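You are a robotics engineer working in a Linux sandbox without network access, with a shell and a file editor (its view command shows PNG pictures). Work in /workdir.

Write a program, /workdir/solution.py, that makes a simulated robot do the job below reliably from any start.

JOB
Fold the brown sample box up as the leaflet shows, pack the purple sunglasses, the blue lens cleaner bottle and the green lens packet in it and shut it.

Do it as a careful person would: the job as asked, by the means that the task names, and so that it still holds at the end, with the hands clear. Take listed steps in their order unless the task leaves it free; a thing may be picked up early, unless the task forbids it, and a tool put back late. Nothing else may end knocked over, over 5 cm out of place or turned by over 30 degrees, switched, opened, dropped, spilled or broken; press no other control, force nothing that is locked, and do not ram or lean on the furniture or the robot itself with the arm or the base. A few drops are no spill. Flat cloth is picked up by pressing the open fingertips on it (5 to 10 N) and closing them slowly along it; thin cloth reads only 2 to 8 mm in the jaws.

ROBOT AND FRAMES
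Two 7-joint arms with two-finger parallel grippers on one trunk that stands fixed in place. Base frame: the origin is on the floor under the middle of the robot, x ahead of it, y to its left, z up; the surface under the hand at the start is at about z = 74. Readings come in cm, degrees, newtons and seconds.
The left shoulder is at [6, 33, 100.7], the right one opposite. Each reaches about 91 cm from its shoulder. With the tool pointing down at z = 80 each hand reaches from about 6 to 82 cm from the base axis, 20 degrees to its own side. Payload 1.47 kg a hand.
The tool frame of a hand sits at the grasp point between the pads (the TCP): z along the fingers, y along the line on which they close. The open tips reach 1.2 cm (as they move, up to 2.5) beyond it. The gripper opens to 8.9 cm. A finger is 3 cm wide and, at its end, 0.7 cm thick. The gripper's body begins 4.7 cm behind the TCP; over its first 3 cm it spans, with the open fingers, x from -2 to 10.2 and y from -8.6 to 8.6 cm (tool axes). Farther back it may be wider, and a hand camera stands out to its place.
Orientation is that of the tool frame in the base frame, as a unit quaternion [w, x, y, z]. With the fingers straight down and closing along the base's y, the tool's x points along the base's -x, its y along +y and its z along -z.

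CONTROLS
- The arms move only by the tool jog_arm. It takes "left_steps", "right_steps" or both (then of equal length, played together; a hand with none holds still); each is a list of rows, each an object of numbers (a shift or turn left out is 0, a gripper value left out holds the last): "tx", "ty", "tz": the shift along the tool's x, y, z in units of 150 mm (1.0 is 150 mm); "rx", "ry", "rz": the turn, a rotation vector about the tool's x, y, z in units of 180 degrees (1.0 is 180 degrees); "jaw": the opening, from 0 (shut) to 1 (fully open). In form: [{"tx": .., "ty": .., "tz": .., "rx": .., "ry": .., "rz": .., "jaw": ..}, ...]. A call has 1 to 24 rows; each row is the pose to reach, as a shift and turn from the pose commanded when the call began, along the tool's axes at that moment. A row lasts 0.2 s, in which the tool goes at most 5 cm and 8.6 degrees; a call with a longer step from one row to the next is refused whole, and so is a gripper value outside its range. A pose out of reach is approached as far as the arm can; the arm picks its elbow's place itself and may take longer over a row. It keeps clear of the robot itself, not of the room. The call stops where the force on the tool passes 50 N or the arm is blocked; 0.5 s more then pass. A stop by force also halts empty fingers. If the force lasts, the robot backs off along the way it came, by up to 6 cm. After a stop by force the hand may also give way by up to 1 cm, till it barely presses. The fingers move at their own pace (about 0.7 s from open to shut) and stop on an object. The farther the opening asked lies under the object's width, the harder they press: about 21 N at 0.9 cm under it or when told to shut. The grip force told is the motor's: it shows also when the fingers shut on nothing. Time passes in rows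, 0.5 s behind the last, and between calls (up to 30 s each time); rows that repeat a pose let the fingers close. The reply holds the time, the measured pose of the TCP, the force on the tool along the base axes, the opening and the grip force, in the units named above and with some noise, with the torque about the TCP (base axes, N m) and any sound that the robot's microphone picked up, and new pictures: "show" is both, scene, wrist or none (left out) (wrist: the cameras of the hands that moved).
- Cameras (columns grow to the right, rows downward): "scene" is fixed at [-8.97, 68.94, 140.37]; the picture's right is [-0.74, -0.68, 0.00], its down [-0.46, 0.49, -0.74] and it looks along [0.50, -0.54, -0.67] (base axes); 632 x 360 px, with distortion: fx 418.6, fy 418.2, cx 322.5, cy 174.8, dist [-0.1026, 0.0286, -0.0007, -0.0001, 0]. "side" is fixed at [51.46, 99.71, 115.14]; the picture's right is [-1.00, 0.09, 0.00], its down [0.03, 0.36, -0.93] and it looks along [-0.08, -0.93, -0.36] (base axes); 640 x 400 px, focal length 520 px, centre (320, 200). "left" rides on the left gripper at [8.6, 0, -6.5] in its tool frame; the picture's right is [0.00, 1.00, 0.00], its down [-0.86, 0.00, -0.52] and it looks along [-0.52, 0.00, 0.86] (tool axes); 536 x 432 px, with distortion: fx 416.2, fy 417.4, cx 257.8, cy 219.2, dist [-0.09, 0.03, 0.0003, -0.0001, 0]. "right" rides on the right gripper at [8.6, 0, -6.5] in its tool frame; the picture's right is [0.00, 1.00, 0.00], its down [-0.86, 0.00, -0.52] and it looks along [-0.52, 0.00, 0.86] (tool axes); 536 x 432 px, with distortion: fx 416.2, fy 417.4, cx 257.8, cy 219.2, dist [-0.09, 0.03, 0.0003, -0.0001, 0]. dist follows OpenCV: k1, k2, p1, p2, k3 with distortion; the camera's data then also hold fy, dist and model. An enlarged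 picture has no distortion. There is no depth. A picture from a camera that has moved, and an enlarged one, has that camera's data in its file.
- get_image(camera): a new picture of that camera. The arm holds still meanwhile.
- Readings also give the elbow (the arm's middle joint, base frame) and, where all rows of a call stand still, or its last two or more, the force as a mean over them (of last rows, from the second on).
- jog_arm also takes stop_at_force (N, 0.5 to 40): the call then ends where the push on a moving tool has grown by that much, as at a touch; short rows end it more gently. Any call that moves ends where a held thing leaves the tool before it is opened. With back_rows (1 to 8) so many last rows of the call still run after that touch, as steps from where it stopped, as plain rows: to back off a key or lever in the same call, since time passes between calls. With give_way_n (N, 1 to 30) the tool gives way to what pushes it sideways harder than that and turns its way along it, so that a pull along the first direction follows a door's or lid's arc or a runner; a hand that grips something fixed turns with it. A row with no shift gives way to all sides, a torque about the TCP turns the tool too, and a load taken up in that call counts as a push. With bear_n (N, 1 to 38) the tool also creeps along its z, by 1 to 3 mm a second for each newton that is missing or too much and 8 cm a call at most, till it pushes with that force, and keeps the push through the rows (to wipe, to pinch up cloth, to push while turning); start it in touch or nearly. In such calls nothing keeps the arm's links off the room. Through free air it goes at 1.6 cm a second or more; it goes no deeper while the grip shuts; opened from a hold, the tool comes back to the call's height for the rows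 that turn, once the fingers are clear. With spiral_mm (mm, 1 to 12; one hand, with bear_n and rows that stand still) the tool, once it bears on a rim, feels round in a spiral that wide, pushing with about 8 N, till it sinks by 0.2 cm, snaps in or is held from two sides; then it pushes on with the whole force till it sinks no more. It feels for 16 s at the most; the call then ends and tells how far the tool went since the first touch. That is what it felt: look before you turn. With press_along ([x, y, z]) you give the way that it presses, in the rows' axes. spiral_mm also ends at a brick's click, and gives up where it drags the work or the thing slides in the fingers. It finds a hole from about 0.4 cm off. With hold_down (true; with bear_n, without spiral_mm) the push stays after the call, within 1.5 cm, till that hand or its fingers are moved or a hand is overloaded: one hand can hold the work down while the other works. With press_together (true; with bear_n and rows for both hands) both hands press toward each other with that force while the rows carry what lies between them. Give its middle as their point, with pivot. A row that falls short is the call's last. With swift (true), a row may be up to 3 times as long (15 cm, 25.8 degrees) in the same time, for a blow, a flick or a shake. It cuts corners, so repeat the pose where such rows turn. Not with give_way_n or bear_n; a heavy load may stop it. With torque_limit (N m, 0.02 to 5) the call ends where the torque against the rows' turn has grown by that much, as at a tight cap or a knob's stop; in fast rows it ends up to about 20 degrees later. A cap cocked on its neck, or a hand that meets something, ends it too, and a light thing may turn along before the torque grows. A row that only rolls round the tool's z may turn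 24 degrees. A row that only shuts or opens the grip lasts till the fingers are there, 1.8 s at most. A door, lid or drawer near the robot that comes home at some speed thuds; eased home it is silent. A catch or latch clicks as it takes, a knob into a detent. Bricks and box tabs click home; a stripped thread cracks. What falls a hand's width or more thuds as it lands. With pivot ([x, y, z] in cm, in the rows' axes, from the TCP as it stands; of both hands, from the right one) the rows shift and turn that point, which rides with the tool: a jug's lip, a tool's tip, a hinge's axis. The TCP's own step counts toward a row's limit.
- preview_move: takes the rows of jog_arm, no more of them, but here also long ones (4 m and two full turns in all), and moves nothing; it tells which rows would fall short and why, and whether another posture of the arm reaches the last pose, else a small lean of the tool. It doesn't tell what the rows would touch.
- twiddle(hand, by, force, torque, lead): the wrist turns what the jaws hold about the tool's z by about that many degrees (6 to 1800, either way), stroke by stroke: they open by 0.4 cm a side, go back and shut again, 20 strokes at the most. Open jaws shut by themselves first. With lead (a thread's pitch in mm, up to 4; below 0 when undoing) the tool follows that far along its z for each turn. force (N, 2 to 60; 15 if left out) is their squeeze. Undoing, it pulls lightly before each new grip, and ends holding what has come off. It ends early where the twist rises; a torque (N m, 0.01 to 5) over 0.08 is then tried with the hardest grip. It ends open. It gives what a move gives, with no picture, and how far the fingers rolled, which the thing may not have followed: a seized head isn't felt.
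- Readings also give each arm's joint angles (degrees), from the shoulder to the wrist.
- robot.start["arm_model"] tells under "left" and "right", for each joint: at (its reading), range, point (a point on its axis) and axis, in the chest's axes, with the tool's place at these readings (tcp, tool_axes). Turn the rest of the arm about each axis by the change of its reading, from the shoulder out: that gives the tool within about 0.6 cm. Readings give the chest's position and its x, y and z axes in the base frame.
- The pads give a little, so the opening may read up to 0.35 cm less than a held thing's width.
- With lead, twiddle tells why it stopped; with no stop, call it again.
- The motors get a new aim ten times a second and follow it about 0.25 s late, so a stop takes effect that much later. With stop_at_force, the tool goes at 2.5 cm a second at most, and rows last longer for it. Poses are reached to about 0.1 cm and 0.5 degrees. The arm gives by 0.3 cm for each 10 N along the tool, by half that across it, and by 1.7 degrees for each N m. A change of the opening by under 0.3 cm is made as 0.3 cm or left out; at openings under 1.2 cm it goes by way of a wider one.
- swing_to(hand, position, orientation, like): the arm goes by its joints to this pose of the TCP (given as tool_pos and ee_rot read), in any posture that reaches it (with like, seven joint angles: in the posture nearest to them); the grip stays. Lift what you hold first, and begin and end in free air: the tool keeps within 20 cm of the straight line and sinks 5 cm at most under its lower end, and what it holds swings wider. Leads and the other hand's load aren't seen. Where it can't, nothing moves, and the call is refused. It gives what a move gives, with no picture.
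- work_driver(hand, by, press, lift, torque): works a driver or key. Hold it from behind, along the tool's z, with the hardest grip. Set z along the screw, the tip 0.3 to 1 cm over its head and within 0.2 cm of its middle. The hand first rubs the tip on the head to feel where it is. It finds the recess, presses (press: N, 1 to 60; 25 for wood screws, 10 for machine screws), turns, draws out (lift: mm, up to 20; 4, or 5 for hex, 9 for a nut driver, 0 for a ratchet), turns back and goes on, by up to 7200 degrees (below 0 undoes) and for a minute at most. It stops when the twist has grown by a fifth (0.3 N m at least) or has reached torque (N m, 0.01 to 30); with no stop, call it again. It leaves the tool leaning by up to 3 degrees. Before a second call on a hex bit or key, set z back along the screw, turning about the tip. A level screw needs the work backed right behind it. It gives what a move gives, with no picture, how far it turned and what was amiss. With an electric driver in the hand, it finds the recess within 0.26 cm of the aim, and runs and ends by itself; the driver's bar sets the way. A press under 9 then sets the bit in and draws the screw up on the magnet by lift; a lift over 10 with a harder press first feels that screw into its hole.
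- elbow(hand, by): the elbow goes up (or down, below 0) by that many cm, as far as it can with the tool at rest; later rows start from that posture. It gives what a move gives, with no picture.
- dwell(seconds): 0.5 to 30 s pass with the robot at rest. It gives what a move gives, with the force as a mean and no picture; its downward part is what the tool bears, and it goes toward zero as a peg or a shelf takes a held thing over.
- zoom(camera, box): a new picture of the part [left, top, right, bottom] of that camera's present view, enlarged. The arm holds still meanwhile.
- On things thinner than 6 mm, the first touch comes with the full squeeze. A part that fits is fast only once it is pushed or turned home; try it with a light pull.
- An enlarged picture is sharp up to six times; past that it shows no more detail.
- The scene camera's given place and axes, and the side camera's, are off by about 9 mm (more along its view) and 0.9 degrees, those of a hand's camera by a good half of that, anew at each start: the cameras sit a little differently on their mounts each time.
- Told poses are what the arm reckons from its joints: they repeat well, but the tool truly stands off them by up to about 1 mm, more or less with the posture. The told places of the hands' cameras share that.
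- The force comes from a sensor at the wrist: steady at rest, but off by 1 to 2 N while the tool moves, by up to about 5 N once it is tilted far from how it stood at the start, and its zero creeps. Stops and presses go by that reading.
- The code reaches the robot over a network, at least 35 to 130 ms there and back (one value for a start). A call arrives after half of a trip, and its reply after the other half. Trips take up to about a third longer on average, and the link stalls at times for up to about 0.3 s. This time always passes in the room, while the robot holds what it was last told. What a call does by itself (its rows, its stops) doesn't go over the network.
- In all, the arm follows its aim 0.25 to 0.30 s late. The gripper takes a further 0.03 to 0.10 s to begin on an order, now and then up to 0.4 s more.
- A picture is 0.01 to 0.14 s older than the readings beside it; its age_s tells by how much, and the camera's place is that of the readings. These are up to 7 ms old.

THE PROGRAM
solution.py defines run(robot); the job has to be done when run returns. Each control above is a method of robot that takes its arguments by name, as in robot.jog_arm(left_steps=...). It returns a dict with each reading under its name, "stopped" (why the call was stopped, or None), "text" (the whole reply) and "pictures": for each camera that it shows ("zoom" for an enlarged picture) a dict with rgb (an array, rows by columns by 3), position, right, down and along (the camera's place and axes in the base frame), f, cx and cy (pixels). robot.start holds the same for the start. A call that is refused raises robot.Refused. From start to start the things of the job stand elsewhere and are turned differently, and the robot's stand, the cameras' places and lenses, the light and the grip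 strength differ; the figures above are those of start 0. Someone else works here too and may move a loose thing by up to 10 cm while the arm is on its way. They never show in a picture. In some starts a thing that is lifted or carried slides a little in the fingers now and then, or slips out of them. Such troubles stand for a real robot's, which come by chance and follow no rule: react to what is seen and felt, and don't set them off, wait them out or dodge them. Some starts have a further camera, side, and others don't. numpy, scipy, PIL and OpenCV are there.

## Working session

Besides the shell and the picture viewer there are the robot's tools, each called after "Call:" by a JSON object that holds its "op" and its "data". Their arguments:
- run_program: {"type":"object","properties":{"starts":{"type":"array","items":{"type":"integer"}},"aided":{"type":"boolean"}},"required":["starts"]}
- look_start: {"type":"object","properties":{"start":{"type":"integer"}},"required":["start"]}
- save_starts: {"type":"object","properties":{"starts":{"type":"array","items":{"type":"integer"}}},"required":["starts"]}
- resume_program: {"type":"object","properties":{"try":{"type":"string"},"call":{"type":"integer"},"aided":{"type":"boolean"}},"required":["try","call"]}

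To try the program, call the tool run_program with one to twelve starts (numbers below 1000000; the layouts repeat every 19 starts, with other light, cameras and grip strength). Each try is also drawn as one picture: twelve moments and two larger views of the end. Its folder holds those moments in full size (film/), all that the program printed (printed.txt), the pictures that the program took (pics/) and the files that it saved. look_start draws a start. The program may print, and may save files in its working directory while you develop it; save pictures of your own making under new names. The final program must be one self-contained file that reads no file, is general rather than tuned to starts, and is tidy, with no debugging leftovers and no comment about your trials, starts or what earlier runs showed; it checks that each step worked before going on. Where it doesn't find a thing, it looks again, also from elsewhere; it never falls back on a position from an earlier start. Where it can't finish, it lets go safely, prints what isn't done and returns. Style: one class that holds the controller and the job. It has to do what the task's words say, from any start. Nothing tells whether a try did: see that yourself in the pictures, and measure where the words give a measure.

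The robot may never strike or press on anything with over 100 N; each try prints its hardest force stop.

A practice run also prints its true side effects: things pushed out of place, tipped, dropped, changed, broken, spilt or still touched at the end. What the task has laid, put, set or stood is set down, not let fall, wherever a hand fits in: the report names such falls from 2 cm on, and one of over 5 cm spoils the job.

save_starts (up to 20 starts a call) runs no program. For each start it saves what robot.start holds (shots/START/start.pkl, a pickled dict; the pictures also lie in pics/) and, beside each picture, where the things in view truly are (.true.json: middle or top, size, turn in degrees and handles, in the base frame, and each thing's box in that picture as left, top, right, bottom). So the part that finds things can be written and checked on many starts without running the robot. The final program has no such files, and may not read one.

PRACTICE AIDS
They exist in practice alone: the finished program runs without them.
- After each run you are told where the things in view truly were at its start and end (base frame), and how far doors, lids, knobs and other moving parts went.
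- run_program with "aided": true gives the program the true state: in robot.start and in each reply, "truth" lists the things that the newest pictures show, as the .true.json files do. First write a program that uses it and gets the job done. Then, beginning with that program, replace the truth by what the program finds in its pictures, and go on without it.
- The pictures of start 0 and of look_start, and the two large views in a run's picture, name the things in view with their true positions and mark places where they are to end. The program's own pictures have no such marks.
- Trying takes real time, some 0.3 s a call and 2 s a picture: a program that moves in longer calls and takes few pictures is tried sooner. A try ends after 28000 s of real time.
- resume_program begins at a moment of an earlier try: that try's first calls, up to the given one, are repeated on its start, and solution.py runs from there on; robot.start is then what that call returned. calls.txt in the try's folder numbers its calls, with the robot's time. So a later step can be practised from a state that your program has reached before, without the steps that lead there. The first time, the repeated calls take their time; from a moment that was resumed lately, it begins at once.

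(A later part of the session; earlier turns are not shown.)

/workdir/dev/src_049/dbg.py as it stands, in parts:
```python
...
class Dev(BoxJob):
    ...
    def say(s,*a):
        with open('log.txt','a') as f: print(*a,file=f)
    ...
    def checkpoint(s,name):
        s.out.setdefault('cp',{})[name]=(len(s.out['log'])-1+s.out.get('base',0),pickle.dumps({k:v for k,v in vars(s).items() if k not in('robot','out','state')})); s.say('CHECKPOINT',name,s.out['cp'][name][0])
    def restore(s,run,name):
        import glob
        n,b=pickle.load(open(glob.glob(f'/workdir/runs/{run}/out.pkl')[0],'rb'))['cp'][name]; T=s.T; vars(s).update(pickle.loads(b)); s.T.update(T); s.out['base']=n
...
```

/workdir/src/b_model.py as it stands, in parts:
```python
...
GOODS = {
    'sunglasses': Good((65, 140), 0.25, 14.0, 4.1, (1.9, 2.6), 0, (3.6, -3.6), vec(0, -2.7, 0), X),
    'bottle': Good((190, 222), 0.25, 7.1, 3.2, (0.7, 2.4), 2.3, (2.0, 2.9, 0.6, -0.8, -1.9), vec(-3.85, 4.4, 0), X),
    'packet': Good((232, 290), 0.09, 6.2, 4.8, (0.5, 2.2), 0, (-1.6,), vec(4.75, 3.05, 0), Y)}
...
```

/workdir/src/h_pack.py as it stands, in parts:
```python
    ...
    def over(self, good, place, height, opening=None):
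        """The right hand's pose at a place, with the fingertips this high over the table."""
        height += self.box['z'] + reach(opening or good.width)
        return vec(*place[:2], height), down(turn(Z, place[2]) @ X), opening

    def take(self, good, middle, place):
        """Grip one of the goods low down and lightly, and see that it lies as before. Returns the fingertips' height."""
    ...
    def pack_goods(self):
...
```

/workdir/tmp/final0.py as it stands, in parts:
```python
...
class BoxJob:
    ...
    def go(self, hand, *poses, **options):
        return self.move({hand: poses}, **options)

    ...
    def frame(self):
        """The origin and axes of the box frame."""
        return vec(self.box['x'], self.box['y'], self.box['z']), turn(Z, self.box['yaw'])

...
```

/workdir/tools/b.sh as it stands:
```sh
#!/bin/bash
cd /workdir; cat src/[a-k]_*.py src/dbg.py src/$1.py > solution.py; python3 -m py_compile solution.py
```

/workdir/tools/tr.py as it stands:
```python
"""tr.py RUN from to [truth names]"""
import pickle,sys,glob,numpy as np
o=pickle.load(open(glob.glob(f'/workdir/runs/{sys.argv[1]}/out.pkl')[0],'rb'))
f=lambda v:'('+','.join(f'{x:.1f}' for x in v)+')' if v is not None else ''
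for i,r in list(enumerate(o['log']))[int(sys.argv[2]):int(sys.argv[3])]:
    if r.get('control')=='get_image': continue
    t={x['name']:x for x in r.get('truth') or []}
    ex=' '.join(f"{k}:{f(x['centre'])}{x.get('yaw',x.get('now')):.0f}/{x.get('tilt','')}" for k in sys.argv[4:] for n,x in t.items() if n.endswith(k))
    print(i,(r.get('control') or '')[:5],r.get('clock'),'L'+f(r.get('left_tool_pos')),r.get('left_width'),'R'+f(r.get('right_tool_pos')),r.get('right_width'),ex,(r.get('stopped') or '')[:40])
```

View /workdir/runs/058_start38/film.png

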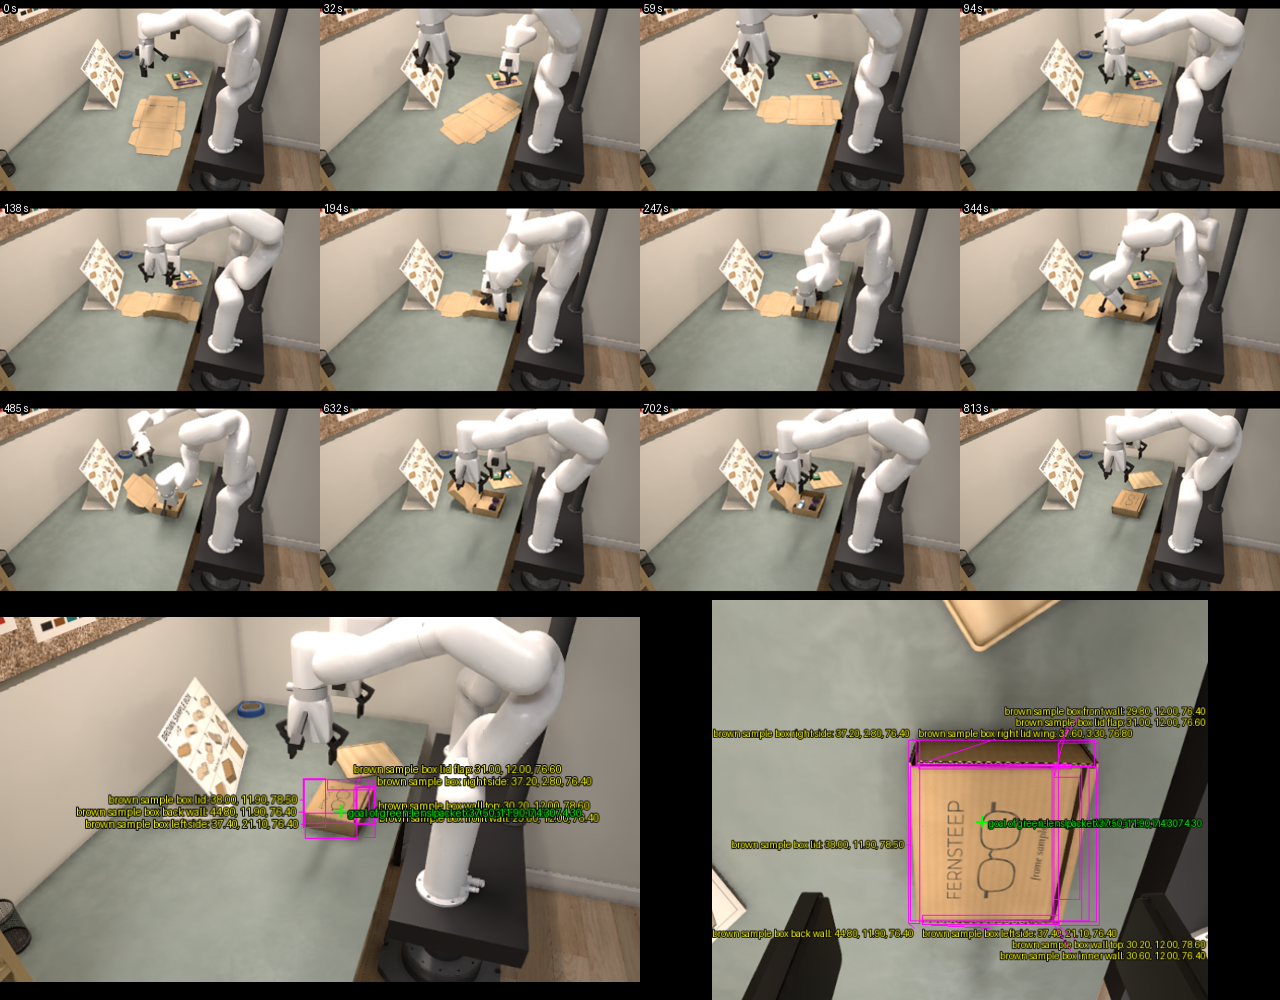

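```bash
cd /workdir && for s in 38 44 48; do echo == $s; sed -n '/CHECKPOINT fold_lid/,/CHECKPOINT pack/p' runs/058_start$s/log.txt | grep -v "fit#\|misplaced\|held" | sed 's/ L\[.*//; s/score [0-9. ]*//' | cut -c1-110; done; python3 tools/tr.py 058_start38 361 366 packet; python3 tools/tr.py 058_start44 333 342 bottle packet | cut -c1-190;  sed -n '/CHECKPOINT lay_out/,/bent/p' runs/058_start37/log.txt | cut -c1-150
```

```text
== 38
CHECKPOINT fold_lid 292
  seen#53 sunglasses err(0.06,0.08,0) true in box [26.5 -3.6  2.2] yaw -56 tilt 1
302 t613 gripped 0.45 4.12 18.6
305 t621 carried 4.12 18.1
308 t629 set down -0.01 4.12
  seen#57 sunglasses err(-0.30,-0.09,0) true in box [-0.  -2.7  2. ] yaw 1 tilt 1
  seen#60 bottle err(0.29,-0.01,-3) true in box [36.1 -2.6  1.5] yaw -52 tilt 0
325 t649 gripped 0.47 3.19 18.5
328 t658 carried 3.19 18.1
331 t666 set down 0.32 3.19
  seen#64 bottle err(0.05,0.00,-0) true in box [-0.1  4.4  1.3] yaw -90 tilt 0
  seen#65 bottle err(0.05,0.02,1) true in box [-0.1  4.4  1.3] yaw -90 tilt 0
344 t686 gripped 0.25 3.19 19.0
346 t688 carried 3.19 19.3
349 t696 set down 0.22 3.19
  seen#69 bottle err(-0.05,-0.00,0) true in box [-2.7  4.4  1.3] yaw -90 tilt 0
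  seen#72 packet err(0.27,0.09,-2) true in box [31.4  4.5  1.3] yaw -61 tilt 0
364 t712 TROUBLE transfer a finger came down on something
  seen packet None
  seen#76 packet err(0.13,0.04,-1) true in box [28.8 -3.   1.3] yaw -62 tilt 0
379 t733 gripped 0.46 4.72 14.1
381 t739 carried 4.72 13.9
384 t747 set down 0.06 4.72
  seen#80 packet err(-0.40,0.01,2) true in box [4.7 3.1 1.1] yaw 0 tilt 0
  seen#82 sunglasses err(-0.20,-0.10,0) true in box [-0.  -2.7  2. ] yaw 1 tilt 1
  seen#84 bottle err(0.05,0.00,-0) true in box [-2.8  4.4  1.3] yaw -90 tilt 0
  seen#86 packet err(-0.40,0.01,2) true in box [4.7 3.1 1.1] yaw 0 tilt 0
CHECKPOINT pack_goods 403
== 44
CHECKPOINT fold_lid 277
  seen#49 sunglasses err(-0.13,0.05,0) true in box [32.3 11.9  2.2] yaw 66 tilt 1
287 t586 gripped 0.45 4.08 18.9
290 t592 carried 4.08 19.4
293 t601 set down -0.12 4.08
  seen#53 sunglasses err(-0.20,0.20,1) true in box [-0.4 -2.7  2. ] yaw 0 tilt 1
  seen#56 bottle err(-0.16,-0.12,-1) true in box [26.4 19.8  1.5] yaw 77 tilt 0
310 t622 gripped 0.48 3.19 19.2
312 t627 carried 3.19 20.1
315 t635 set down 0.05 3.19
  seen#60 bottle err(-0.15,-0.08,-0) true in box [-2.6  4.5  1.3] yaw -89 tilt 0
  seen#63 packet err(0.09,0.05,2) true in box [22.9 11.9  1.3] yaw 61 tilt 0
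340 t667 gripped 0.47 1.44 0.0
340 t667 TROUBLE transfer the grip missed
  seen packet None
  seen#67 packet err(0.09,0.05,2) true in box [27.7 10.1  1.3] yaw 61 tilt 0
355 t691 gripped 0.49 4.75 7.8
358 t699 carried 4.75 7.7
361 t707 set down 0.01 4.75
  seen#71 packet err(-0.30,0.11,2) true in box [4.7 3.2 1.1] yaw 0 tilt 0
  seen#73 sunglasses err(-0.20,0.20,1) true in box [-0.4 -2.7  2. ] yaw 0 tilt 1
  seen#75 bottle err(-0.15,-0.08,-0) true in box [-2.6  4.5  1.3] yaw -89 tilt 0
  seen#77 packet err(-0.30,0.01,2) true in box [4.7 3.2 1.1] yaw 0 tilt 0
CHECKPOINT pack_goods 380
== 48
CHECKPOINT fold_lid 274
  seen#49 sunglasses err(0.20,0.23,-2) true in box [24.2 11.2  2.2] yaw -47 tilt 1
284 t574 gripped 0.46 4.1 16.7
287 t582 carried 4.1 16.5
290 t590 set down 0.01 4.1
  seen#53 sunglasses err(-0.00,-0.20,-1) true in box [-0.  -2.8  2. ] yaw 2 tilt 1
  seen#56 bottle err(0.23,-0.07,-1) true in box [33.5 13.5  1.5] yaw -44 tilt 0
307 t612 gripped 0.47 3.19 16.9
310 t621 carried 3.19 16.6
313 t629 set down -0.0 3.19
  seen#60 bottle err(-0.05,-0.00,-0) true in box [-1.6  4.4  1.3] yaw -90 tilt 0
324 t646 gripped 0.25 3.19 18.2
326 t648 carried 3.19 18.8
329 t656 set down 0.23 3.19
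  seen#64 bottle err(-0.15,-0.00,-0) true in box [-2.7  4.5  1.3] yaw -90 tilt 0
  seen#67 packet err(0.30,-0.09,-2) true in box [27.9 19.9  1.3] yaw -53 tilt 0
346 t677 gripped 0.46 4.71 15.4
348 t682 carried 4.71 15.9
351 t690 set down 0.15 4.71
  seen#71 packet err(-0.29,0.21,2) true in box [4.7 3.4 1.1] yaw 0 tilt 0
  seen#73 sunglasses err(-0.00,-0.20,-1) true in box [-0.  -2.8  2. ] yaw 2 tilt 1
  seen#75 bottle err(-0.25,0.12,1) true in box [-2.7  4.5  1.3] yaw -90 tilt 0
  seen#77 packet err(-0.29,0.21,2) true in box [4.7 3.4 1.1] yaw 0 tilt 0
CHECKPOINT pack_goods 370
361 swing 706.4 L(39.3,37.0,101.3) 8.88 R(43.3,-22.5,93.0) 8.88 packet:(42.0,-19.4,75.4)29/0 
363 jog_a 708.2 L(39.3,37.0,101.3) 8.88 R(41.1,-17.7,81.7) 5.88 packet:(42.0,-19.4,75.4)29/0 
364 jog_a 711.5 L(39.3,37.0,101.3) 8.88 R(41.1,-17.8,78.4) 5.88 packet:(34.5,-16.8,75.4)28/0 stopped in row 14 (right hand): the forc
365 jog_a 712.5 L(39.3,37.0,101.3) 8.88 R(41.1,-17.8,78.4) 7.08 packet:(34.5,-16.8,75.4)28/0 
333 jog_a 657.1 L(39.6,37.1,101.3) 8.88 R(50.3,-9.3,77.1) 3.96 bottle:(42.3,14.6,75.4)-179/0 packet:(47.9,-15.7,75.4)151/0 
334 jog_a 658.5 L(39.6,37.1,101.3) 8.88 R(50.3,-9.3,77.1) 3.55 bottle:(42.3,14.6,75.4)-179/0 packet:(47.9,-15.7,75.4)151/0 
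335 jog_a 659.9 L(39.6,37.1,101.3) 8.88 R(50.3,-9.3,77.1) 3.24 bottle:(42.3,14.6,75.4)-179/0 packet:(47.9,-15.7,75.4)151/0 
336 jog_a 661.5 L(39.6,37.1,101.3) 8.88 R(50.3,-9.3,77.1) 2.83 bottle:(42.3,14.6,75.4)-179/0 packet:(47.9,-15.7,75.4)151/0 
337 jog_a 662.9 L(39.6,37.1,101.3) 8.88 R(50.3,-9.3,77.1) 2.57 bottle:(42.3,14.6,75.4)-179/0 packet:(47.9,-15.7,75.4)151/0 
338 jog_a 664.2 L(39.6,37.1,101.3) 8.88 R(50.3,-9.3,77.1) 2.16 bottle:(42.3,14.6,75.4)-179/0 packet:(47.9,-15.7,75.4)151/0 
339 jog_a 665.6 L(39.6,37.1,101.3) 8.88 R(50.3,-9.3,77.1) 1.85 bottle:(42.3,14.6,75.4)-179/0 packet:(47.9,-15.7,75.4)151/0 
340 jog_a 667.0 L(39.6,37.1,101.3) 8.88 R(50.3,-9.3,77.1) 1.44 bottle:(42.3,14.6,75.4)-179/0 packet:(47.9,-15.7,75.4)151/0 
341 jog_a 668.0 L(39.6,37.1,101.3) 8.88 R(50.3,-9.3,77.1) 2.64 bottle:(42.3,14.6,75.4)-179/0 packet:(47.9,-15.7,75.4)151/0 
CHECKPOINT lay_out 54
  fit#18 0.99 e(0.03,-0.02,-0.1) 
64 t120 push -0.03 3.38 [-5.7 -0.8  9.4] L[-6 -1 10] R[ 6 -6 28] e(0.03,-0.02,-0.1)
65 t122 prised ls=-0 [ 0.1  0.2 -0.3] L[0 0 0] R[ 6 -6 28] e(0.03,-0.02,-0.1)
66 t123 TROUBLE fold_side the finger slid over the edge of the left side L[ 0 -1  0] R[ 6 -6 28] e(0.03,-0.02,-0.1)
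   !! 68 stopped in row 4 (right hand): the held thing left the tool; the commanded pose is now the measured one
  fit#20 1.00 e(0.06,0.00,-0.0) ls=-0/0
  fit#21 0.99 e(0.13,0.00,0.0) 
85 t154 push -0.04 3.81 [-13.1  -0.2   3.2] L[-13  -1   3] R[ 6 -7 29] e(0.03,0.00,0.0)
86 t156 prised ls=34 [-11.8  -0.4   2.5] L[-12  -1   2] R[ 6 -6 28] e(0.03,0.00,0.0)
88 t162 bent ls=143 lfe=-17 lbe=-17 [-6.4 -4.7 17.2] L[-6 -5 17] R[ 8 -5 28] e(-0.07,0.30,0.0)
```

```bash
cd /workdir && cat > src/t4.py <<'E'
DROPS=[dict(sunglasses=0.55,bottle=0.6,packet=0.5),dict(sunglasses=0.8,bottle=0.8,packet=0.85),dict(sunglasses=1.0,bottle=0.92,packet=1.0),dict(sunglasses=0.2,bottle=0.3,packet=0.7)]
def main(d):
    k=int(open('/workdir/tmp/k').read()); open('/workdir/tmp/k','w').write(str(k+1)); todo=dict(DROPS[k%len(DROPS)]); d.say('variant',k)
    d.restore('055_start31','fold_lid'); d.tag='pack'
    real=d.transfer
    def transfer(good,middle,start,end):
        name=next(n for n in GOODS if GOODS[n] is good)
        if name not in todo: return real(good,middle,start,end)
        level=d.take(good,middle,start); part=todo.pop(name); onward=d.frame()[1]@Y
        beside=start+onward*((end-start)@onward)+Z*(end-start)
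        a,b=np.linalg.norm((beside-start)[:2]),np.linalg.norm((end-beside)[:2]); s=part*(a+b)
        pts=[start,start+(beside-start)*s/a] if s<a else [start,(start+beside)/2,beside,beside+(end-beside)*(s-a)/b]
        d.go('right',d.over(good,start,level+0.5),*[d.over(good,p,10) for p in pts],step=3)
        d.go('right',(None,None,good.width+1)); d.say('DROPPED',name,part)
        raise RuntimeError('the held thing left the tool')
    d.transfer=transfer
    d.pack_goods(); d.checkpoint('pack_goods')
E
echo 0 > tmp/k; tools/b.sh t4
```

```text
(no output)
```

Call:
{"op": "resume_program", "data": {"try": "055_start31", "call": 276, "aided": true}}

```text
start 31: the program ran to its end; ended at 748 s after 137 calls; force stops 0; side effects: sample cleaner was dropped, not set down; blue lens cleaner bottle was let fall 7 cm into its place; picture: runs/059_start31/film.png
truly, at the start (base frame, cm): brown sample box middle [41.1, 20.2, 74.1], turned -124.0 degrees; purple sunglasses middle [45.7, -18.7, 76.3], turned -84.0 degrees; brown sample box inside top [41.2, 20.1, 74.3], turned -124.0 degrees; blue lens cleaner bottle middle [36.9, -14.9, 75.6], turned -81.0 degrees; green lens packet middle [37.6, -23.4, 75.4], turned -90.0 degrees; purple sunglasses outer arm middle [46.7, -18.9, 74.8], turned to 0.6 degrees (shut 0.0, open 86.0); goods tray middle [40.8, -19.1, 74.5], turned -85.0 degrees; brown sample box back wall middle [49.1, 14.8, 74.1], turned to -0.0 degrees (shut 90.0, open 0.0); brown sample box right side middle [34.7, 10.7, 74.1], turned to 0.0 degrees (shut 90.0, open 0.0); brown sample box front wall middle [33.0, 25.6, 74.1], turned to -0.0 degrees (shut 90.0, open 0.0); brown sample box left side middle [47.4, 29.7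, 74.1], turned to 0.0 degrees (shut 90.0, open 0.0); brown sample box right back ear middle [42.7, 5.4, 74.1], turned to 0.0 degrees (shut 90.0, open 0.0); brown sample box wall top middle [30.9, 27.1, 74.1], turned to -0.0 degrees (shut 90.0, open 0.0); brown sample box left back ear middle [55.4, 24.3, 74.1], turned to 0.0 degrees (shut 90.0, open 0.0); brown sample box right front ear middle [26.5, 16.3, 74.1], turned to -0.0 degrees (shut 90.0, open 0.0); brown sample box right lid wing middle [51.2, 1.0, 74.1], turned to 0.0 degrees (shut 90.0, open 0.0)
truly, at the end (base frame, cm): brown sample box middle [38.3, 12.0, 74.1], turned -91.0 degrees; purple sunglasses middle [35.9, 12.2, 76.3], turned -91.0 degrees; brown sample box inside top [38.4, 12.0, 74.3], turned -91.0 degrees; blue lens cleaner bottle middle [42.6, 4.9, 78.2], turned 179.0 degrees; green lens packet middle [37.7, -23.3, 75.4], turned -90.0 degrees; brown sample box left lid wing middle [53.8, 20.3, 82.9], turned to 93.6 degrees (shut 90.0, open 0.0); brown sample box left side middle [38.4, 21.1, 76.4], turned to 90.4 degrees (shut 90.0, open 0.0); brown sample box left back ear middle [45.3, 18.5, 76.4], turned to 92.6 degrees (shut 90.0, open 0.0); brown sample box lid flap middle [59.8, 11.6, 87.6], turned to 49.3 degrees (shut 90.0, open 0.0); brown sample box wall top middle [31.1, 12.1, 78.7], turned to 87.6 degrees (shut 90.0, open 0.0); brown sample box lid middle [54.5, 11.7, 81.4], turned to 0.1 degrees (shut 90.0, open 0.0); purple sunglasses inner arm middle [35.0, 12.6, 75.2], turned to -0.0 degrees (shut 0.0, open 86.0); brown sample box inner wall middle [31.5, 12.1, 76.5], turned to 91.5 degrees (shut 90.0, open 0.0); brown sample box front wall middle [30.8, 12.1, 76.4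], turned to 89.4 degrees (shut 90.0, open 0.0); brown sample box back wall middle [47.4, 11.8, 75.6], turned to 39.3 degrees (shut 90.0, open 0.0); purple sunglasses outer arm middle [34.5, 11.9, 75.2], turned to 0.8 degrees (shut 0.0, open 86.0)
truly, parts that move: purple sunglasses outer arm turns from 0 (shut) to 86 (open) degrees: 0.6 at the start, 0.1 to 4.9 on the way, 0.8 at the end; brown sample box back wall turns from 90 (shut) to 0 (open) degrees: -0 at the start, -0 to 39.3 on the way, 39.3 at the end; brown sample box right side turns from 90 (shut) to 0 (open) degrees: 0 at the start, 0 to 89.6 on the way, 89.6 at the end; brown sample box front wall turns from 90 (shut) to 0 (open) degrees: -0 at the start, -0 to 89.4 on the way, 89.4 at the end; brown sample box left side turns from 90 (shut) to 0 (open) degrees: 0 at the start, 0 to 90.4 on the way, 90.4 at the end; brown sample box right back ear turns from 90 (shut) to 0 (open) degrees: 0 at the start, 0 to 94.4 on the way, 94.4 at the end; brown sample box wall top turns from 90 (shut) to 0 (open) degrees: -0 at the start, -0 to 87.6 on the way, 87.6 at the end; brown sample box left back ear turns from 90 (shut) to 0 (open) degrees: 0 at the start, 0 to 92.6 on the way, 92.6 at the end
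transfer is broken off: the held thing left the tool
transfer is broken off: stopped in row 1 (right hand): the held thing left the tool; the commanded pose is now the measured one
transfer is broken off: it was moved before the grip
transfer is broken off: the held thing left the tool
RuntimeError('the bottle could not be found')
```

```bash
cd /workdir && ls && ls src tools runs | tail -80 && wc -l src/* && cat runs/059_start31/log.txt | tail -60
```

```text
__pycache__
dev
pics
runs
shots
solution.py
src
start0
tmp
tools
040_start3
041_start3
042_start3
043_start3
044_start0
044_start1
044_start10
044_start2
045_start2
046_start2
047_start2
048_start2
049_start2
050_start2
051_start1
051_start10
051_start3
051_start8
052_start1
053_start19
053_start22
053_start24
053_start25
053_start28
053_start30
054_start22
055_start21
055_start23
055_start26
055_start31
055_start32
055_start33
056_start23
057_start31
058_start34
058_start35
058_start36
058_start37
058_start38
058_start40
058_start42
058_start44
058_start47
058_start48
059_start31

src:
a_head.py
b_model.py
c_motion.py
d_vision.py
dbg.py
e_place.py
f_tray.py
g_lid.py
h_pack.py
i_shut.py
k_note.py
t1.py
t2.py
t3.py
t4.py

tools:
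b.sh
ed.py
final.py
goods.py
kin.py
mk.sh
mock.py
mock2.py
mont.py
off.py
pics.py
rect.py
show.py
sum.py
topview.py
tr.py
   82 src/a_head.py
  127 src/b_model.py
  244 src/c_motion.py
  220 src/d_vision.py
   53 src/dbg.py
  108 src/e_place.py
  252 src/f_tray.py
  121 src/g_lid.py
  173 src/h_pack.py
   84 src/i_shut.py
    6 src/k_note.py
    5 src/t1.py
    2 src/t2.py
    5 src/t3.py
   17 src/t4.py
 1499 total
  fit#9 0.99 e(-0.19,-0.05,0.2) 
  seen sunglasses None
  seen#12 sunglasses err(-0.11,0.59,1) score 0.75 0.18 true in box [17.4 -2.1  2.6] yaw -11 tilt 78
44 t623 misplaced 17.55 L[0 0 0] R[-1  0  0] e(-0.19,-0.05,0.2)
   !! 51 stopped in row 1 (right hand): the held thing left the tool; the commanded pose is now the measured one
   !! 52 stopped in row 1 (right hand): the held thing left the tool; the commanded pose is now the measured one
   !! 53 stopped in row 1 (right hand): the held thing left the tool; the commanded pose is now the measured one
   !! 54 stopped in row 1 (right hand): the held thing left the tool; the commanded pose is now the measured one
   !! 55 stopped in row 1 (right hand): the held thing left the tool; the commanded pose is now the measured one
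   !! 56 stopped in row 1 (right hand): the held thing left the tool; the commanded pose is now the measured one
56 t640 TROUBLE transfer stopped in row 1 (right hand): the held thing left the tool; the commanded pose is now the measured one L[0 0 0] R[-1  0  0] e(-0.19,-0.05,0.2)
  fit#13 1.00 e(-0.18,-0.04,0.2) 
  seen sunglasses None
  seen#16 sunglasses err(-0.19,0.58,0) score 0.76 0.18 true in box [17.4 -2.5  2.6] yaw -8 tilt 79
67 t655 misplaced 17.59 L[ 0 -1  0] R[-1  0 -1] e(-0.18,-0.04,0.2)
   !! 74 stopped in row 1 (right hand): the held thing left the tool; the commanded pose is now the measured one
   !! 75 stopped in row 1 (right hand): the held thing left the tool; the commanded pose is now the measured one
   !! 76 stopped in row 1 (right hand): the held thing left the tool; the commanded pose is now the measured one
   !! 77 stopped in row 1 (right hand): the held thing left the tool; the commanded pose is now the measured one
79 t672 gripped 0.99 2.56 16.0 L[0 0 0] R[-1  1  0] e(-0.18,-0.04,0.2)
80 t672 held None [0.5 0.1] L[0 0 0] R[-1  1  0] e(-0.18,-0.04,0.2)
81 t675 carried 2.56 15.5 L[0 0 0] R[ 0  0 -1] e(-0.18,-0.04,0.2)
  fit#18 1.00 e(-0.18,-0.02,0.2) 
84 t683 set down -0.4 2.56 L[ 0 -1  0] R[-1  0  0] e(-0.18,-0.02,0.2)
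  fit#19 0.99 e(-0.19,0.01,0.0) 
  seen#20 sunglasses err(0.01,0.60,2) score 0.70 0.16 true in box [-0.2 -2.4  2.2] yaw 0 tilt 83
91 t689 misplaced 0.38 L[0 0 0] R[-1  0  0] e(-0.19,0.01,0.0)
  fit#21 1.00 e(-0.16,0.01,0.0) 
  seen#23 bottle err(-0.36,0.01,1) score 0.85 0.17 true in box [27.3 -0.9  1.5] yaw 8 tilt 0
97 t694 misplaced 36.94 L[ 0 -1  0] R[-1  0  0] e(-0.16,0.01,0.0)
101 t702 gripped 0.38 3.24 18.4 L[0 0 0] R[-1  0 -1] e(-0.16,0.01,0.0)
102 t702 held [5.8 0.6 0. ] [0.8 0.2] L[0 0 0] R[-1  0 -1] e(-0.16,0.01,0.0)
102 t702 TROUBLE transfer it was moved before the grip L[0 0 0] R[-1  0 -1] e(-0.16,0.01,0.0)
  fit#25 1.00 e(-0.16,0.01,0.0) 
  seen bottle None
  seen#28 bottle err(-0.25,0.10,-1) score 0.85 0.17 true in box [26.8  4.7  1.5] yaw 6 tilt 0
113 t717 misplaced 34.86 L[ 0 -1  0] R[-1  0  0] e(-0.16,0.01,0.0)
117 t725 gripped 0.4 3.2 16.4 L[ 0 -1  0] R[-1  0  0] e(-0.16,0.01,0.0)
118 t725 held [-0.2  0.   0. ] [0.8 0.1] L[ 0 -1  0] R[-1  0  0] e(-0.16,0.01,0.0)
DROPPED bottle 0.6
120 t732 TROUBLE transfer the held thing left the tool L[ 0 -1  0] R[0 0 0] e(-0.16,0.01,0.0)
  fit#30 0.98 e(-0.16,0.00,0.0) 
  seen#31 bottle err(1.35,0.10,1) score 0.68 0.08 true in box [7.  4.4 4.1] yaw -90 tilt 44
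  seen bottle None
un
    try: main(d)
         ~~~~^^^
  File "solution.py", line 1487, in main
    d.pack_goods(); d.checkpoint('pack_goods')
    ~~~~~~~~~~~~^^
  File "solution.py", line 1322, in pack_goods
    self.pack(name)
    ~~~~~~~~~^^^^^^
  File "solution.py", line 1313, in pack
    middle, along, view = self.locate(name, self.seat(good) if packed or attempt else None)
                          ~~~~~~~~~~~^^^^^^^^^^^^^^^^^^^^^^^^^^^^^^^^^^^^^^^^^^^^^^^^^^^^^^
  File "solution.py", line 1214, in locate
    raise RuntimeError(f'the {name} could not be found')
RuntimeError: the bottle could not be found
```

```bash
cd /workdir && cat tools/final.py && cat src/a_head.py src/b_model.py src/c_motion.py
```

```text
"""final.py [target]: the clean program"""
import glob,re,sys
s=''.join(open(f).read() for f in sorted(glob.glob('/workdir/src/[a-j]_*.py')))
s=''.join(l for l in s.splitlines(True) if not re.match(r"\s*(self\.note\(|self\.seen\(|names = \(?'|self\.score = )",l))
s=s.rstrip('\n')+'\n\n\ndef run(robot):\n    BoxJob(robot).run()\n'
compile(s,'solution.py','exec'); assert 'note' not in s
open(sys.argv[1] if len(sys.argv)>1 else '/workdir/solution.py','w').write(s); print(len(s.splitlines()),'lines, longest',max(map(len,s.splitlines())))
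"""Fold the sample box, pack the sunglasses, the bottle and the packet, and shut the lid.

Lengths are in cm and angles in degrees. The box frame has its origin on the table under the
middle of the box's floor, X toward the right side wall, Y toward the lid and Z up.
A pose is (position, rotation, jaw opening); None keeps the value last commanded.
"""
import re
from collections import namedtuple
from contextlib import suppress

import cv2
import numpy as np
from scipy.spatial.transform import Rotation

X, Y, Z = np.eye(3)
HANDS = ('left', 'right')
SIDE_OF = {'left': -1, 'right': 1}
OTHER = {'left': 'right', 'right': 'left'}
FULL_OPEN = 8.88
TABLE_HEIGHT = 74.0
FINGER = np.array([(x * sx, y, -depth) for sx in (-1, 1) for x, y, first in ((1.5, 0, 0), (1.5, 0.6, 0), (0.75, 1.28, 0.9))
                   for depth in np.arange(first, 4.3, 0.3)])


def vec(*values):
    return np.array(values, float)


def sin(angle):
    return np.sin(np.radians(angle))


def cos(angle):
    return np.cos(np.radians(angle))


def unit(v):
    return v / np.linalg.norm(v)


def wrap(angle, period=360):
    return (angle + period / 2) % period - period / 2


def azimuth(direction):
    return float(np.degrees(np.arctan2(direction[1], direction[0])))


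def turn(axis, angle):
    return Rotation.from_rotvec(unit(axis) * np.radians(angle)).as_matrix()


def tool(along, camera):
    """Tool axes with the fingers pointing along one direction and the camera toward another."""
    z = unit(along)
    x = unit(camera - z * (camera @ z))
    return np.stack([x, np.cross(z, x), z], 1)


def down(camera, toward=None, lean=0):
    """Tool axes for fingers that point down, with the hand leaning toward a direction."""
    upright = tool(-Z, camera)
    return turn(np.cross(Z, toward), lean) @ upright if lean else upright


def reach(opening):
    """How far the fingertips stand beyond the TCP."""
    return float(np.interp(opening, [0, 0.81, 1.79, 3.61, 5.29, 7.08, FULL_OPEN],
                           [2.48, 2.54, 2.56, 2.48, 2.27, 1.89, 1.22]))


def tip(rotation, direction, opening=0):
    """The corner or edge of the fingertips, in tool axes, that stands out most in a direction."""
    x, y, _ = np.sign(np.round(direction @ rotation, 1))
    return vec(1.5 * x, (opening / 2 + 0.6) * y, reach(opening))


def girth(rotation, direction):
    """How far the shut fingers stand out from their axis in a direction."""
    x, y, _ = np.abs(direction @ rotation)
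    return max(1.5 * x + 0.6 * y, 0.75 * x + 1.28 * y)


def mirrored(*points):
    return list(points) + [(-x, y) for x, y in points[::-1]]


def blank():
    """The flat blank: {panel: (parent, a point of its crease, direction away from it, outline)}."""
    panels = {
        'floor': (None, (0, 0), (0, 1), mirrored((9.12, -7.4), (9.12, 7.4))),
        'front': ('floor', (0, -7.4), (0, -1), mirrored((9.2, -7.4), (9.2, -11.93))),
        'rim': ('front', (0, -11.93), (0, -1), mirrored((8.8, -11.93), (8.8, -12.63))),
        'inner': ('rim', (0, -12.63), (0, -1), mirrored((8.83, -12.63), (8.58, -17.1))),
        'back': ('floor', (0, 7.4), (0, 1), mirrored((9.2, 7.4), (9.2, 11.92))),
        'lid': ('back', (0, 11.92), (0, 1), mirrored((8.7, 11.92), (8.7, 25.69))),
        'flap': ('lid', (0, 25.69), (0, 1), mirrored((8.2, 25.69), (7.05, 29.35)))}
    side = [(9.12, -7.1), (13.65, -7.1), (13.65, 7.1), (9.12, 7.1)]
    wing = [(8.7, 12.4), (10.0, 12.9), (11.3, 14.5), (12.36, 16.55), (12.36, 23.7), (8.7, 25.0)]
    for hand, sx in SIDE_OF.items():
        panels[f'{hand} side'] = ('floor', (9.12 * sx, 0), (sx, 0), [(x * sx, y) for x, y in side])
        panels[f'{hand} wing'] = ('lid', (8.7 * sx, 0), (sx, 0), [(x * sx, y) for x, y in wing])
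        for end, sy, length in (('front', -1, 13.0), ('back', 1, 12.27)):
            ear = [(9.42, 7.1), (13.45, 7.1), (13.45, length - 1.9), (12.42, length), (9.42, length)]
            panels[f'{hand} {end} ear'] = (f'{hand} side', (0, 7.1 * sy), (0, sy), [(x * sx, y * sy) for x, y in ear])
    return panels


PANELS = blank()
CARD = 0.3
CARD_TINT = vec(0.45, 0.23)
FRONT_HOLD = vec(-3.5, 4.5, 0), unit(vec(-1, 1, 0)), 30
LOCKED = dict.fromkeys(('front', 'rim', 'inner', 'left side', 'right side', 'left front ear', 'right front ear'), 89.5)

# hues, strength: the tint of its body. length, width, heights: that body's outline and between which heights it holds.
# cap: how far a white cap stands out. grips: where along its length it may be held.
# place, way: where the body's middle goes in the box, and how its length runs there.
Good = namedtuple('Good', 'hues strength length width heights cap grips place way')
GOODS = {
    'sunglasses': Good((65, 140), 0.25, 14.0, 4.1, (1.9, 2.6), 0, (3.6, -3.6), vec(0, -2.7, 0), X),
    'bottle': Good((190, 222), 0.25, 7.1, 3.2, (0.7, 2.4), 2.3, (2.0, 2.9, 0.6, -0.8, -1.9), vec(-3.85, 4.4, 0), X),
    'packet': Good((232, 290), 0.09, 6.2, 4.8, (0.5, 2.2), 0, (-1.6,), vec(4.75, 3.05, 0), Y)}


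def along_outline(outline, spacing=0.5):
    """Points along a panel's edges, clear of its corners, and the edges' directions there."""
    points, directions = [], []
    for start, end in zip(outline, outline[1:] + outline[:1]):
        start, edge = vec(*start, 0), vec(*end, 0) - vec(*start, 0)
        length = np.linalg.norm(edge)
        for distance in np.arange(0.4, length - 0.35, spacing):
            points.append(start + edge * distance / length)
            directions.append(edge / length)
    return np.array(points), np.array(directions)


EDGES = {name: along_outline(panel[3]) for name, panel in PANELS.items()}


def fold(box):
    """For each panel the rotation and shift that take it from the flat blank into the room."""
    placed = {}
    for name, (parent, point, outward, _) in PANELS.items():
        if parent is None:
            placed[name] = turn(Z, box['yaw']), vec(box['x'], box['y'], box['z'])
        else:
            rotation, shift = placed[parent]
            crease, bend = vec(*point, CARD / 2), turn(np.cross(vec(*outward, 0), Z), box[name])
            placed[name] = rotation @ bend, shift + rotation @ (crease - bend @ crease)
    return placed


def corners(box):
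    """For each panel the corners of both of its faces in the room."""
    return {name: np.array([(x, y, z) for z in (0, CARD) for x, y in PANELS[name][3]]) @ rotation.T + shift
            for name, (rotation, shift) in fold(box).items()}


def on_lid(back, lid=0, distance=0):
    """A point this far along the lid's middle, in the box frame, the lid's direction and its inner normal."""
    along = vec(0, cos(back + lid), sin(back + lid))
    return vec(0, 7.4 + 4.52 * cos(back), 0.15 + 4.52 * sin(back)) + distance * along, along, np.cross(X, along)


def rectangle(length, width):
    return np.array([(x * length / 2, y * width / 2, 0) for x in (-1, 1) for y in (-1, 1)])


def draw(shape, polygons):
    """A mask of the convex hulls of these sets of pixel positions."""
    mask = np.zeros(shape, np.uint8)
    for polygon in polygons:
        hull = cv2.convexHull(np.round(np.clip(polygon, -4000, 4000) * 16).astype(np.int32))
        cv2.fillConvexPoly(mask, hull, 1, shift=4)
    return mask


def main_hull(mask):
    """The convex hull of the largest blob in a mask, small gaps bridged."""
    mask = cv2.medianBlur(mask.astype(np.uint8), 3)
    labels = cv2.connectedComponents(cv2.dilate(mask, np.ones((9, 9), np.uint8)))[1] * mask
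    if not labels.any():
        return mask
    return draw(mask.shape, [np.argwhere(labels == np.bincount(labels[labels > 0]).argmax())[:, ::-1]])


def sample(image, pixels):
    """The image at a two-dimensional array of pixel positions; zero outside of it."""
    pixels = np.clip(pixels, -9, 9999).astype(np.float32)
    return cv2.remap(image, pixels[..., 0], pixels[..., 1], cv2.INTER_LINEAR)


def tint(rgb):
    """Red over blue and red over green, as logarithms, which shade and exposure leave alone."""
    red, green, blue = np.moveaxis(np.log(cv2.GaussianBlur(rgb, (0, 0), 1.0) + 2), -1, 0)
    return np.stack([red - blue, red - green], -1)


def coloured(view, good):
    """A mask of the pixels that have the colour of one of the goods."""
    first, second = np.moveaxis(view['tints'], -1, 0)
    hue = np.degrees(np.arctan2(second, first)) % 360
    vivid = np.hypot(first, second) > np.where(view['lit'], good.strength, 0.35)
    return ((hue > good.hues[0]) & (hue < good.hues[1]) & vivid & (view['rgb'].max(2) > 20)).astype(np.float32)


CELL = 0.5
GRID = np.stack(np.meshgrid(np.arange(5, 95, CELL), np.arange(-40, 75, CELL), [0.0], indexing='ij'), -1)[:, :, 0]


class BoxJob:
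    """The controller of both arms and the job itself."""

    def __init__(self, robot):
        self.robot = robot
        self.state = dict(robot.start)
        self.arms = robot.start.get('arm_model')
        self.aim = {hand: self.measured(hand) for hand in HANDS}
        self.box = dict(x=0.0, y=0.0, z=TABLE_HEIGHT, yaw=-90.0, **dict.fromkeys(PANELS, 0.0))
        self.mount = {hand: np.zeros(6) for hand in HANDS}
        self.table_tint = {}
        self.table_edge = self.room_ahead = self.work = None
        self.locked = set()
        self.clicks = 0
        self.carrying = False

    # ---------------------------------------------------------------- arms

    def call(self, control, **arguments):
        try:
            reply = getattr(self.robot, control)(**arguments)
        except self.robot.Refused as refusal:
            raise RuntimeError(f'{control} was refused: {refusal}') from None
        self.state.update(reply)
        for line in reply['text'].splitlines():
            if line.startswith('heard'):
                self.clicks += line.count('click')
        return reply

    def measured(self, hand):
        w, x, y, z = self.state[hand + '_ee_rot']
        return vec(*self.state[hand + '_tool_pos']), Rotation.from_quat([x, y, z, w]).as_matrix()

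    def opening(self, hand):
        return self.state[hand + '_width']

    def grip(self):
        return self.state['right_grasp_force']

    def force(self, hand):
        return vec(*self.state[hand + '_contact_force'])

    def settle(self, *hands):
        """Count later moves from where the hands truly are."""
        for hand in hands:
            self.aim[hand] = self.measured(hand)

    def wait(self, seconds):
        self.call('dwell', seconds=seconds)

    def kinematics(self, hand, joints):
        """The tool's place and axes, and the Jacobian per degree, at these joint angles."""
        arm = self.arms[hand]
        rotation, shift = np.eye(3), np.zeros(3)
        points, axes = [], []
        for point, axis, at, angle in zip(arm['point'], arm['axis'], arm['at'], joints):
            points.append(rotation @ point + shift)
            axes.append(rotation @ axis)
            joint = turn(vec(*axis), angle - at)
            shift = shift + rotation @ (point - joint @ point)
            rotation = rotation @ joint
        tcp = rotation @ arm['tcp'] + shift
        jacobian = np.radians(np.vstack([np.cross(axes, tcp - points).T, 20 * np.transpose(axes)]))
        return tcp + self.state['chest position'], rotation @ np.transpose(arm['tool_axes']), jacobian

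    def span(self, hand, position, rotation):
        """The line from the shoulder to the wrist when the tool has this pose."""
        return position - 25 * rotation[:, 2] - self.arms[hand]['point'][0] - self.state['chest position']

    def posture(self, hand, position, rotation):
        """Joint angles for a pose with the elbow straight above the line from shoulder to wrist."""
        arm = self.arms[hand]
        low, high = np.transpose(arm['range'])
        heading = azimuth(self.span(hand, position, rotation)) * arm['axis'][0][2]
        found = []
        for roll in (-120, 0, 120):
            joints = vec(heading, 10, 0, 120, 0, 50, roll)
            for _ in range(60):
                tcp, axes, jacobian = self.kinematics(hand, joints)
                error = np.r_[position - tcp, 20 * Rotation.from_matrix(rotation @ axes.T).as_rotvec()]
                if np.abs(error).max() < 0.01:
                    break
                jacobian[:, 2] = 0
                change = jacobian.T @ np.linalg.solve(jacobian @ jacobian.T + 1e-3 * np.eye(6), error)
                joints = np.clip(joints + change * min(1, 15 / np.abs(change).max()), low, high)
            found.append((100 * np.abs(error).max() + abs(joints[4]) + 0.1 * abs(joints[6]), joints.tolist()))
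        return min(found)[1]

    def swing(self, hand, pose):
        """Go through free air by the joints, into a well-behaved posture; over and down if that is refused."""
        position, rotation, opening = pose
        x, y, z, w = Rotation.from_matrix(rotation).as_quat().tolist()
        try:
            reply = self.call('swing_to', hand=hand, position=position.tolist(), orientation=[w, x, y, z],
                              like=self.posture(hand, position, rotation))
        except RuntimeError:
            self.note('swing refused')
            self.go(hand, (vec(*position[:2], max(position[2], self.aim[hand][0][2])), rotation, None), pose)
            return
        self.settle(hand)
        if reply['stopped']:
            raise RuntimeError(reply['stopped'])
        if opening is not None and abs(opening - self.opening(hand)) > 0.3:
            self.move({hand: [(None, None, opening)]})

    def rows(self, paths, step):
        """Cut the hands' paths, which are played together, into steps that fit in a row."""
        rows = {hand: [] for hand in paths}
        last = dict(self.aim)
        for index in range(max(map(len, paths.values()))):
            legs, count = {}, 1
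            for hand, path in paths.items():
                position, rotation, opening = path[min(index, len(path) - 1)]
                shift = np.zeros(3) if position is None else position - last[hand][0]
                twist = np.zeros(3) if rotation is None else Rotation.from_matrix(last[hand][1].T @ rotation).as_rotvec()
                legs[hand] = shift, twist, opening
                count = max(count, np.linalg.norm(shift) / step, np.degrees(np.linalg.norm(twist)) / 7.5)
            count = int(np.ceil(count - 1e-6))
            for hand, (shift, twist, opening) in legs.items():
                position, rotation = last[hand]
                for part in np.arange(1, count + 1) / count:
                    last[hand] = position + shift * part, rotation @ Rotation.from_rotvec(twist * part).as_matrix()
                    rows[hand].append((*last[hand], opening))
        return rows

    def steps(self, hand, rows):
        """Rows in the form that jog_arm takes."""
        origin, axes = self.aim[hand]
        steps = []
        for position, rotation, opening in rows:
            values = np.r_[axes.T @ (position - origin) / 15, Rotation.from_matrix(axes.T @ rotation).as_rotvec() / np.pi]
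            steps.append(dict(zip(('tx', 'ty', 'tz', 'rx', 'ry', 'rz'), values.tolist())))
            if opening is not None:
                steps[-1]['jaw'] = float(np.clip(opening / FULL_OPEN, 0, 1))
        return steps

    def move(self, paths, step=4.0, **options):
        """Play {hand: poses}. Returns whether a touch that was asked for ended it; any other stop is trouble.

        Card that springs off a finger stops the robot like a dropped thing; unless carrying, it goes on.
        """
        rows, restarts = self.rows(paths, step), 0
        while any(rows.values()):
            batch = {hand: rows[hand][:24] for hand in rows}
            reply = self.call('jog_arm', **options, **{hand + '_steps': self.steps(hand, batch[hand]) for hand in rows})
            stopped, short = reply['stopped'] or '', re.search(r'out of reach.*?row (\d+)', reply['text'])
            if not (stopped or short or 'bear_n' in options):
                self.aim.update({hand: batch[hand][-1][:2] for hand in rows})
                rows = {hand: rows[hand][24:] for hand in rows}
                continue
            self.settle(*rows)
            sprung, done, restarts = re.search(r'row (\d+).*held thing', stopped), 24, restarts + 1
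            if sprung and not self.carrying and restarts < 6:
                done = int(sprung.group(1)) - 1
            elif stopped and 'stop_at_force' in options and not sprung:
                return True
            elif stopped:
                raise RuntimeError(stopped)
            elif short:
                done = int(short.group(1))
                if restarts > 6 or any(np.linalg.norm(self.aim[hand][0] - batch[hand][done - 1][0]) > 3 for hand in rows):
                    raise RuntimeError('a place was out of reach')
            lead = self.rows({hand: rows[hand][done:done + 1] for hand in rows}, step)
            rows = {hand: lead[hand] + rows[hand][done + 1:] for hand in rows}
        return False

    def go(self, hand, *poses, **options):
        return self.move({hand: poses}, **options)

    def ease(self, hand, *poses):
        """Move slowly through a space that is only thought to be free."""
        if self.go(hand, *poses, stop_at_force=10):
            raise RuntimeError(f'the {hand} hand met something on its way')

    def travel(self, hand, pose):
        """Go to a pose, or as near as is in easy reach: straight if no joint has far to turn, else by the joints."""
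        position, rotation, opening = pose
        span = self.span(hand, position, rotation)
        position = position - unit(span) * max(np.linalg.norm(span) - 68, 0)
        if np.abs(vec(*self.posture(hand, position, rotation)) - self.state[hand + '_joint angles']).max() > 110:
            self.swing(hand, (position, rotation, opening))
        else:
            self.go(hand, (position, rotation, opening))

    def frame(self):
        """The origin and axes of the box frame."""
        return vec(self.box['x'], self.box['y'], self.box['z']), turn(Z, self.box['yaw'])

    def pose(self, point, rotation, offset=None, opening=0):
        """The pose that brings a point of the tool, by default the tips' middle, to a point of the box frame."""
        origin, axes = self.frame()
        offset = reach(opening) * Z if offset is None else offset
        return origin + axes @ (point - rotation @ offset), axes @ rotation, opening

    def stand_off(self, hand, farther=0):
        """Take a hand out of the other's way, to where it sees the box."""
        self.travel(hand, self.pose(vec((25 + farther) * SIDE_OF[hand], 2, 26), down(SIDE_OF[hand] * X), opening=FULL_OPEN))

    def touch(self, hand, pose, force=2.5):
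        """Move gently toward a pose until something is felt. Returns how far short of it the hand stopped."""
        self.settle(hand)
        self.go(hand, pose, step=0.3, stop_at_force=force)
        return float(np.linalg.norm(self.measured(hand)[0] - pose[0]))

    def felt(self, hand, zero):
        """The force on a hand in the box frame, less an earlier reading."""
        return self.frame()[1].T @ (self.force(hand) - zero)

    def bear(self, hand, force, shift=0):
        """Press straight down with this force and keep pressing until the hand is moved again."""
        position, rotation = self.aim[hand]
        self.go(hand, *[(position + shift, None, None)] * 4, bear_n=force, hold_down=True, press_along=(-rotation[2]).tolist())

    def lift(self, *hands, by=9):
        self.move({hand: [(self.measured(hand)[0] + Z * height, None, None) for height in (0.3, by)] for hand in hands})
        self.settle(*hands)

    def withdraw(self):
        """Set down what is carried, let go of everything and take both hands up."""
        self.settle(*HANDS)
        if self.carrying and self.grip() > 3:
            with suppress(RuntimeError):
                self.touch('right', (vec(*self.aim['right'][0][:2], self.box['z'] + 2), None, None))
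        self.carrying = False
        for hand in ('right', 'left'):
            position, rotation = self.aim[hand]
            back = position - 7 * rotation[:, 2]
            if position[2] < self.box['z'] + 22:
                with suppress(RuntimeError):
                    self.go(hand, (None, None, min(self.opening(hand) + 1.2, FULL_OPEN)))
                    self.go(hand, (back, None, None), (vec(*back[:2], self.box['z'] + 24), None, None), step=1.5)

    def attempt(self, action, *arguments):
        """Try an action, and withdraw if it meets trouble. Returns whether it ran to its end."""
        try:
            action(*arguments)
        except RuntimeError as trouble:
            print(f'{action.__name__} is broken off: {trouble}')
            self.note(f'TROUBLE {action.__name__} {trouble}')
            self.withdraw()
            return False
        return True
```

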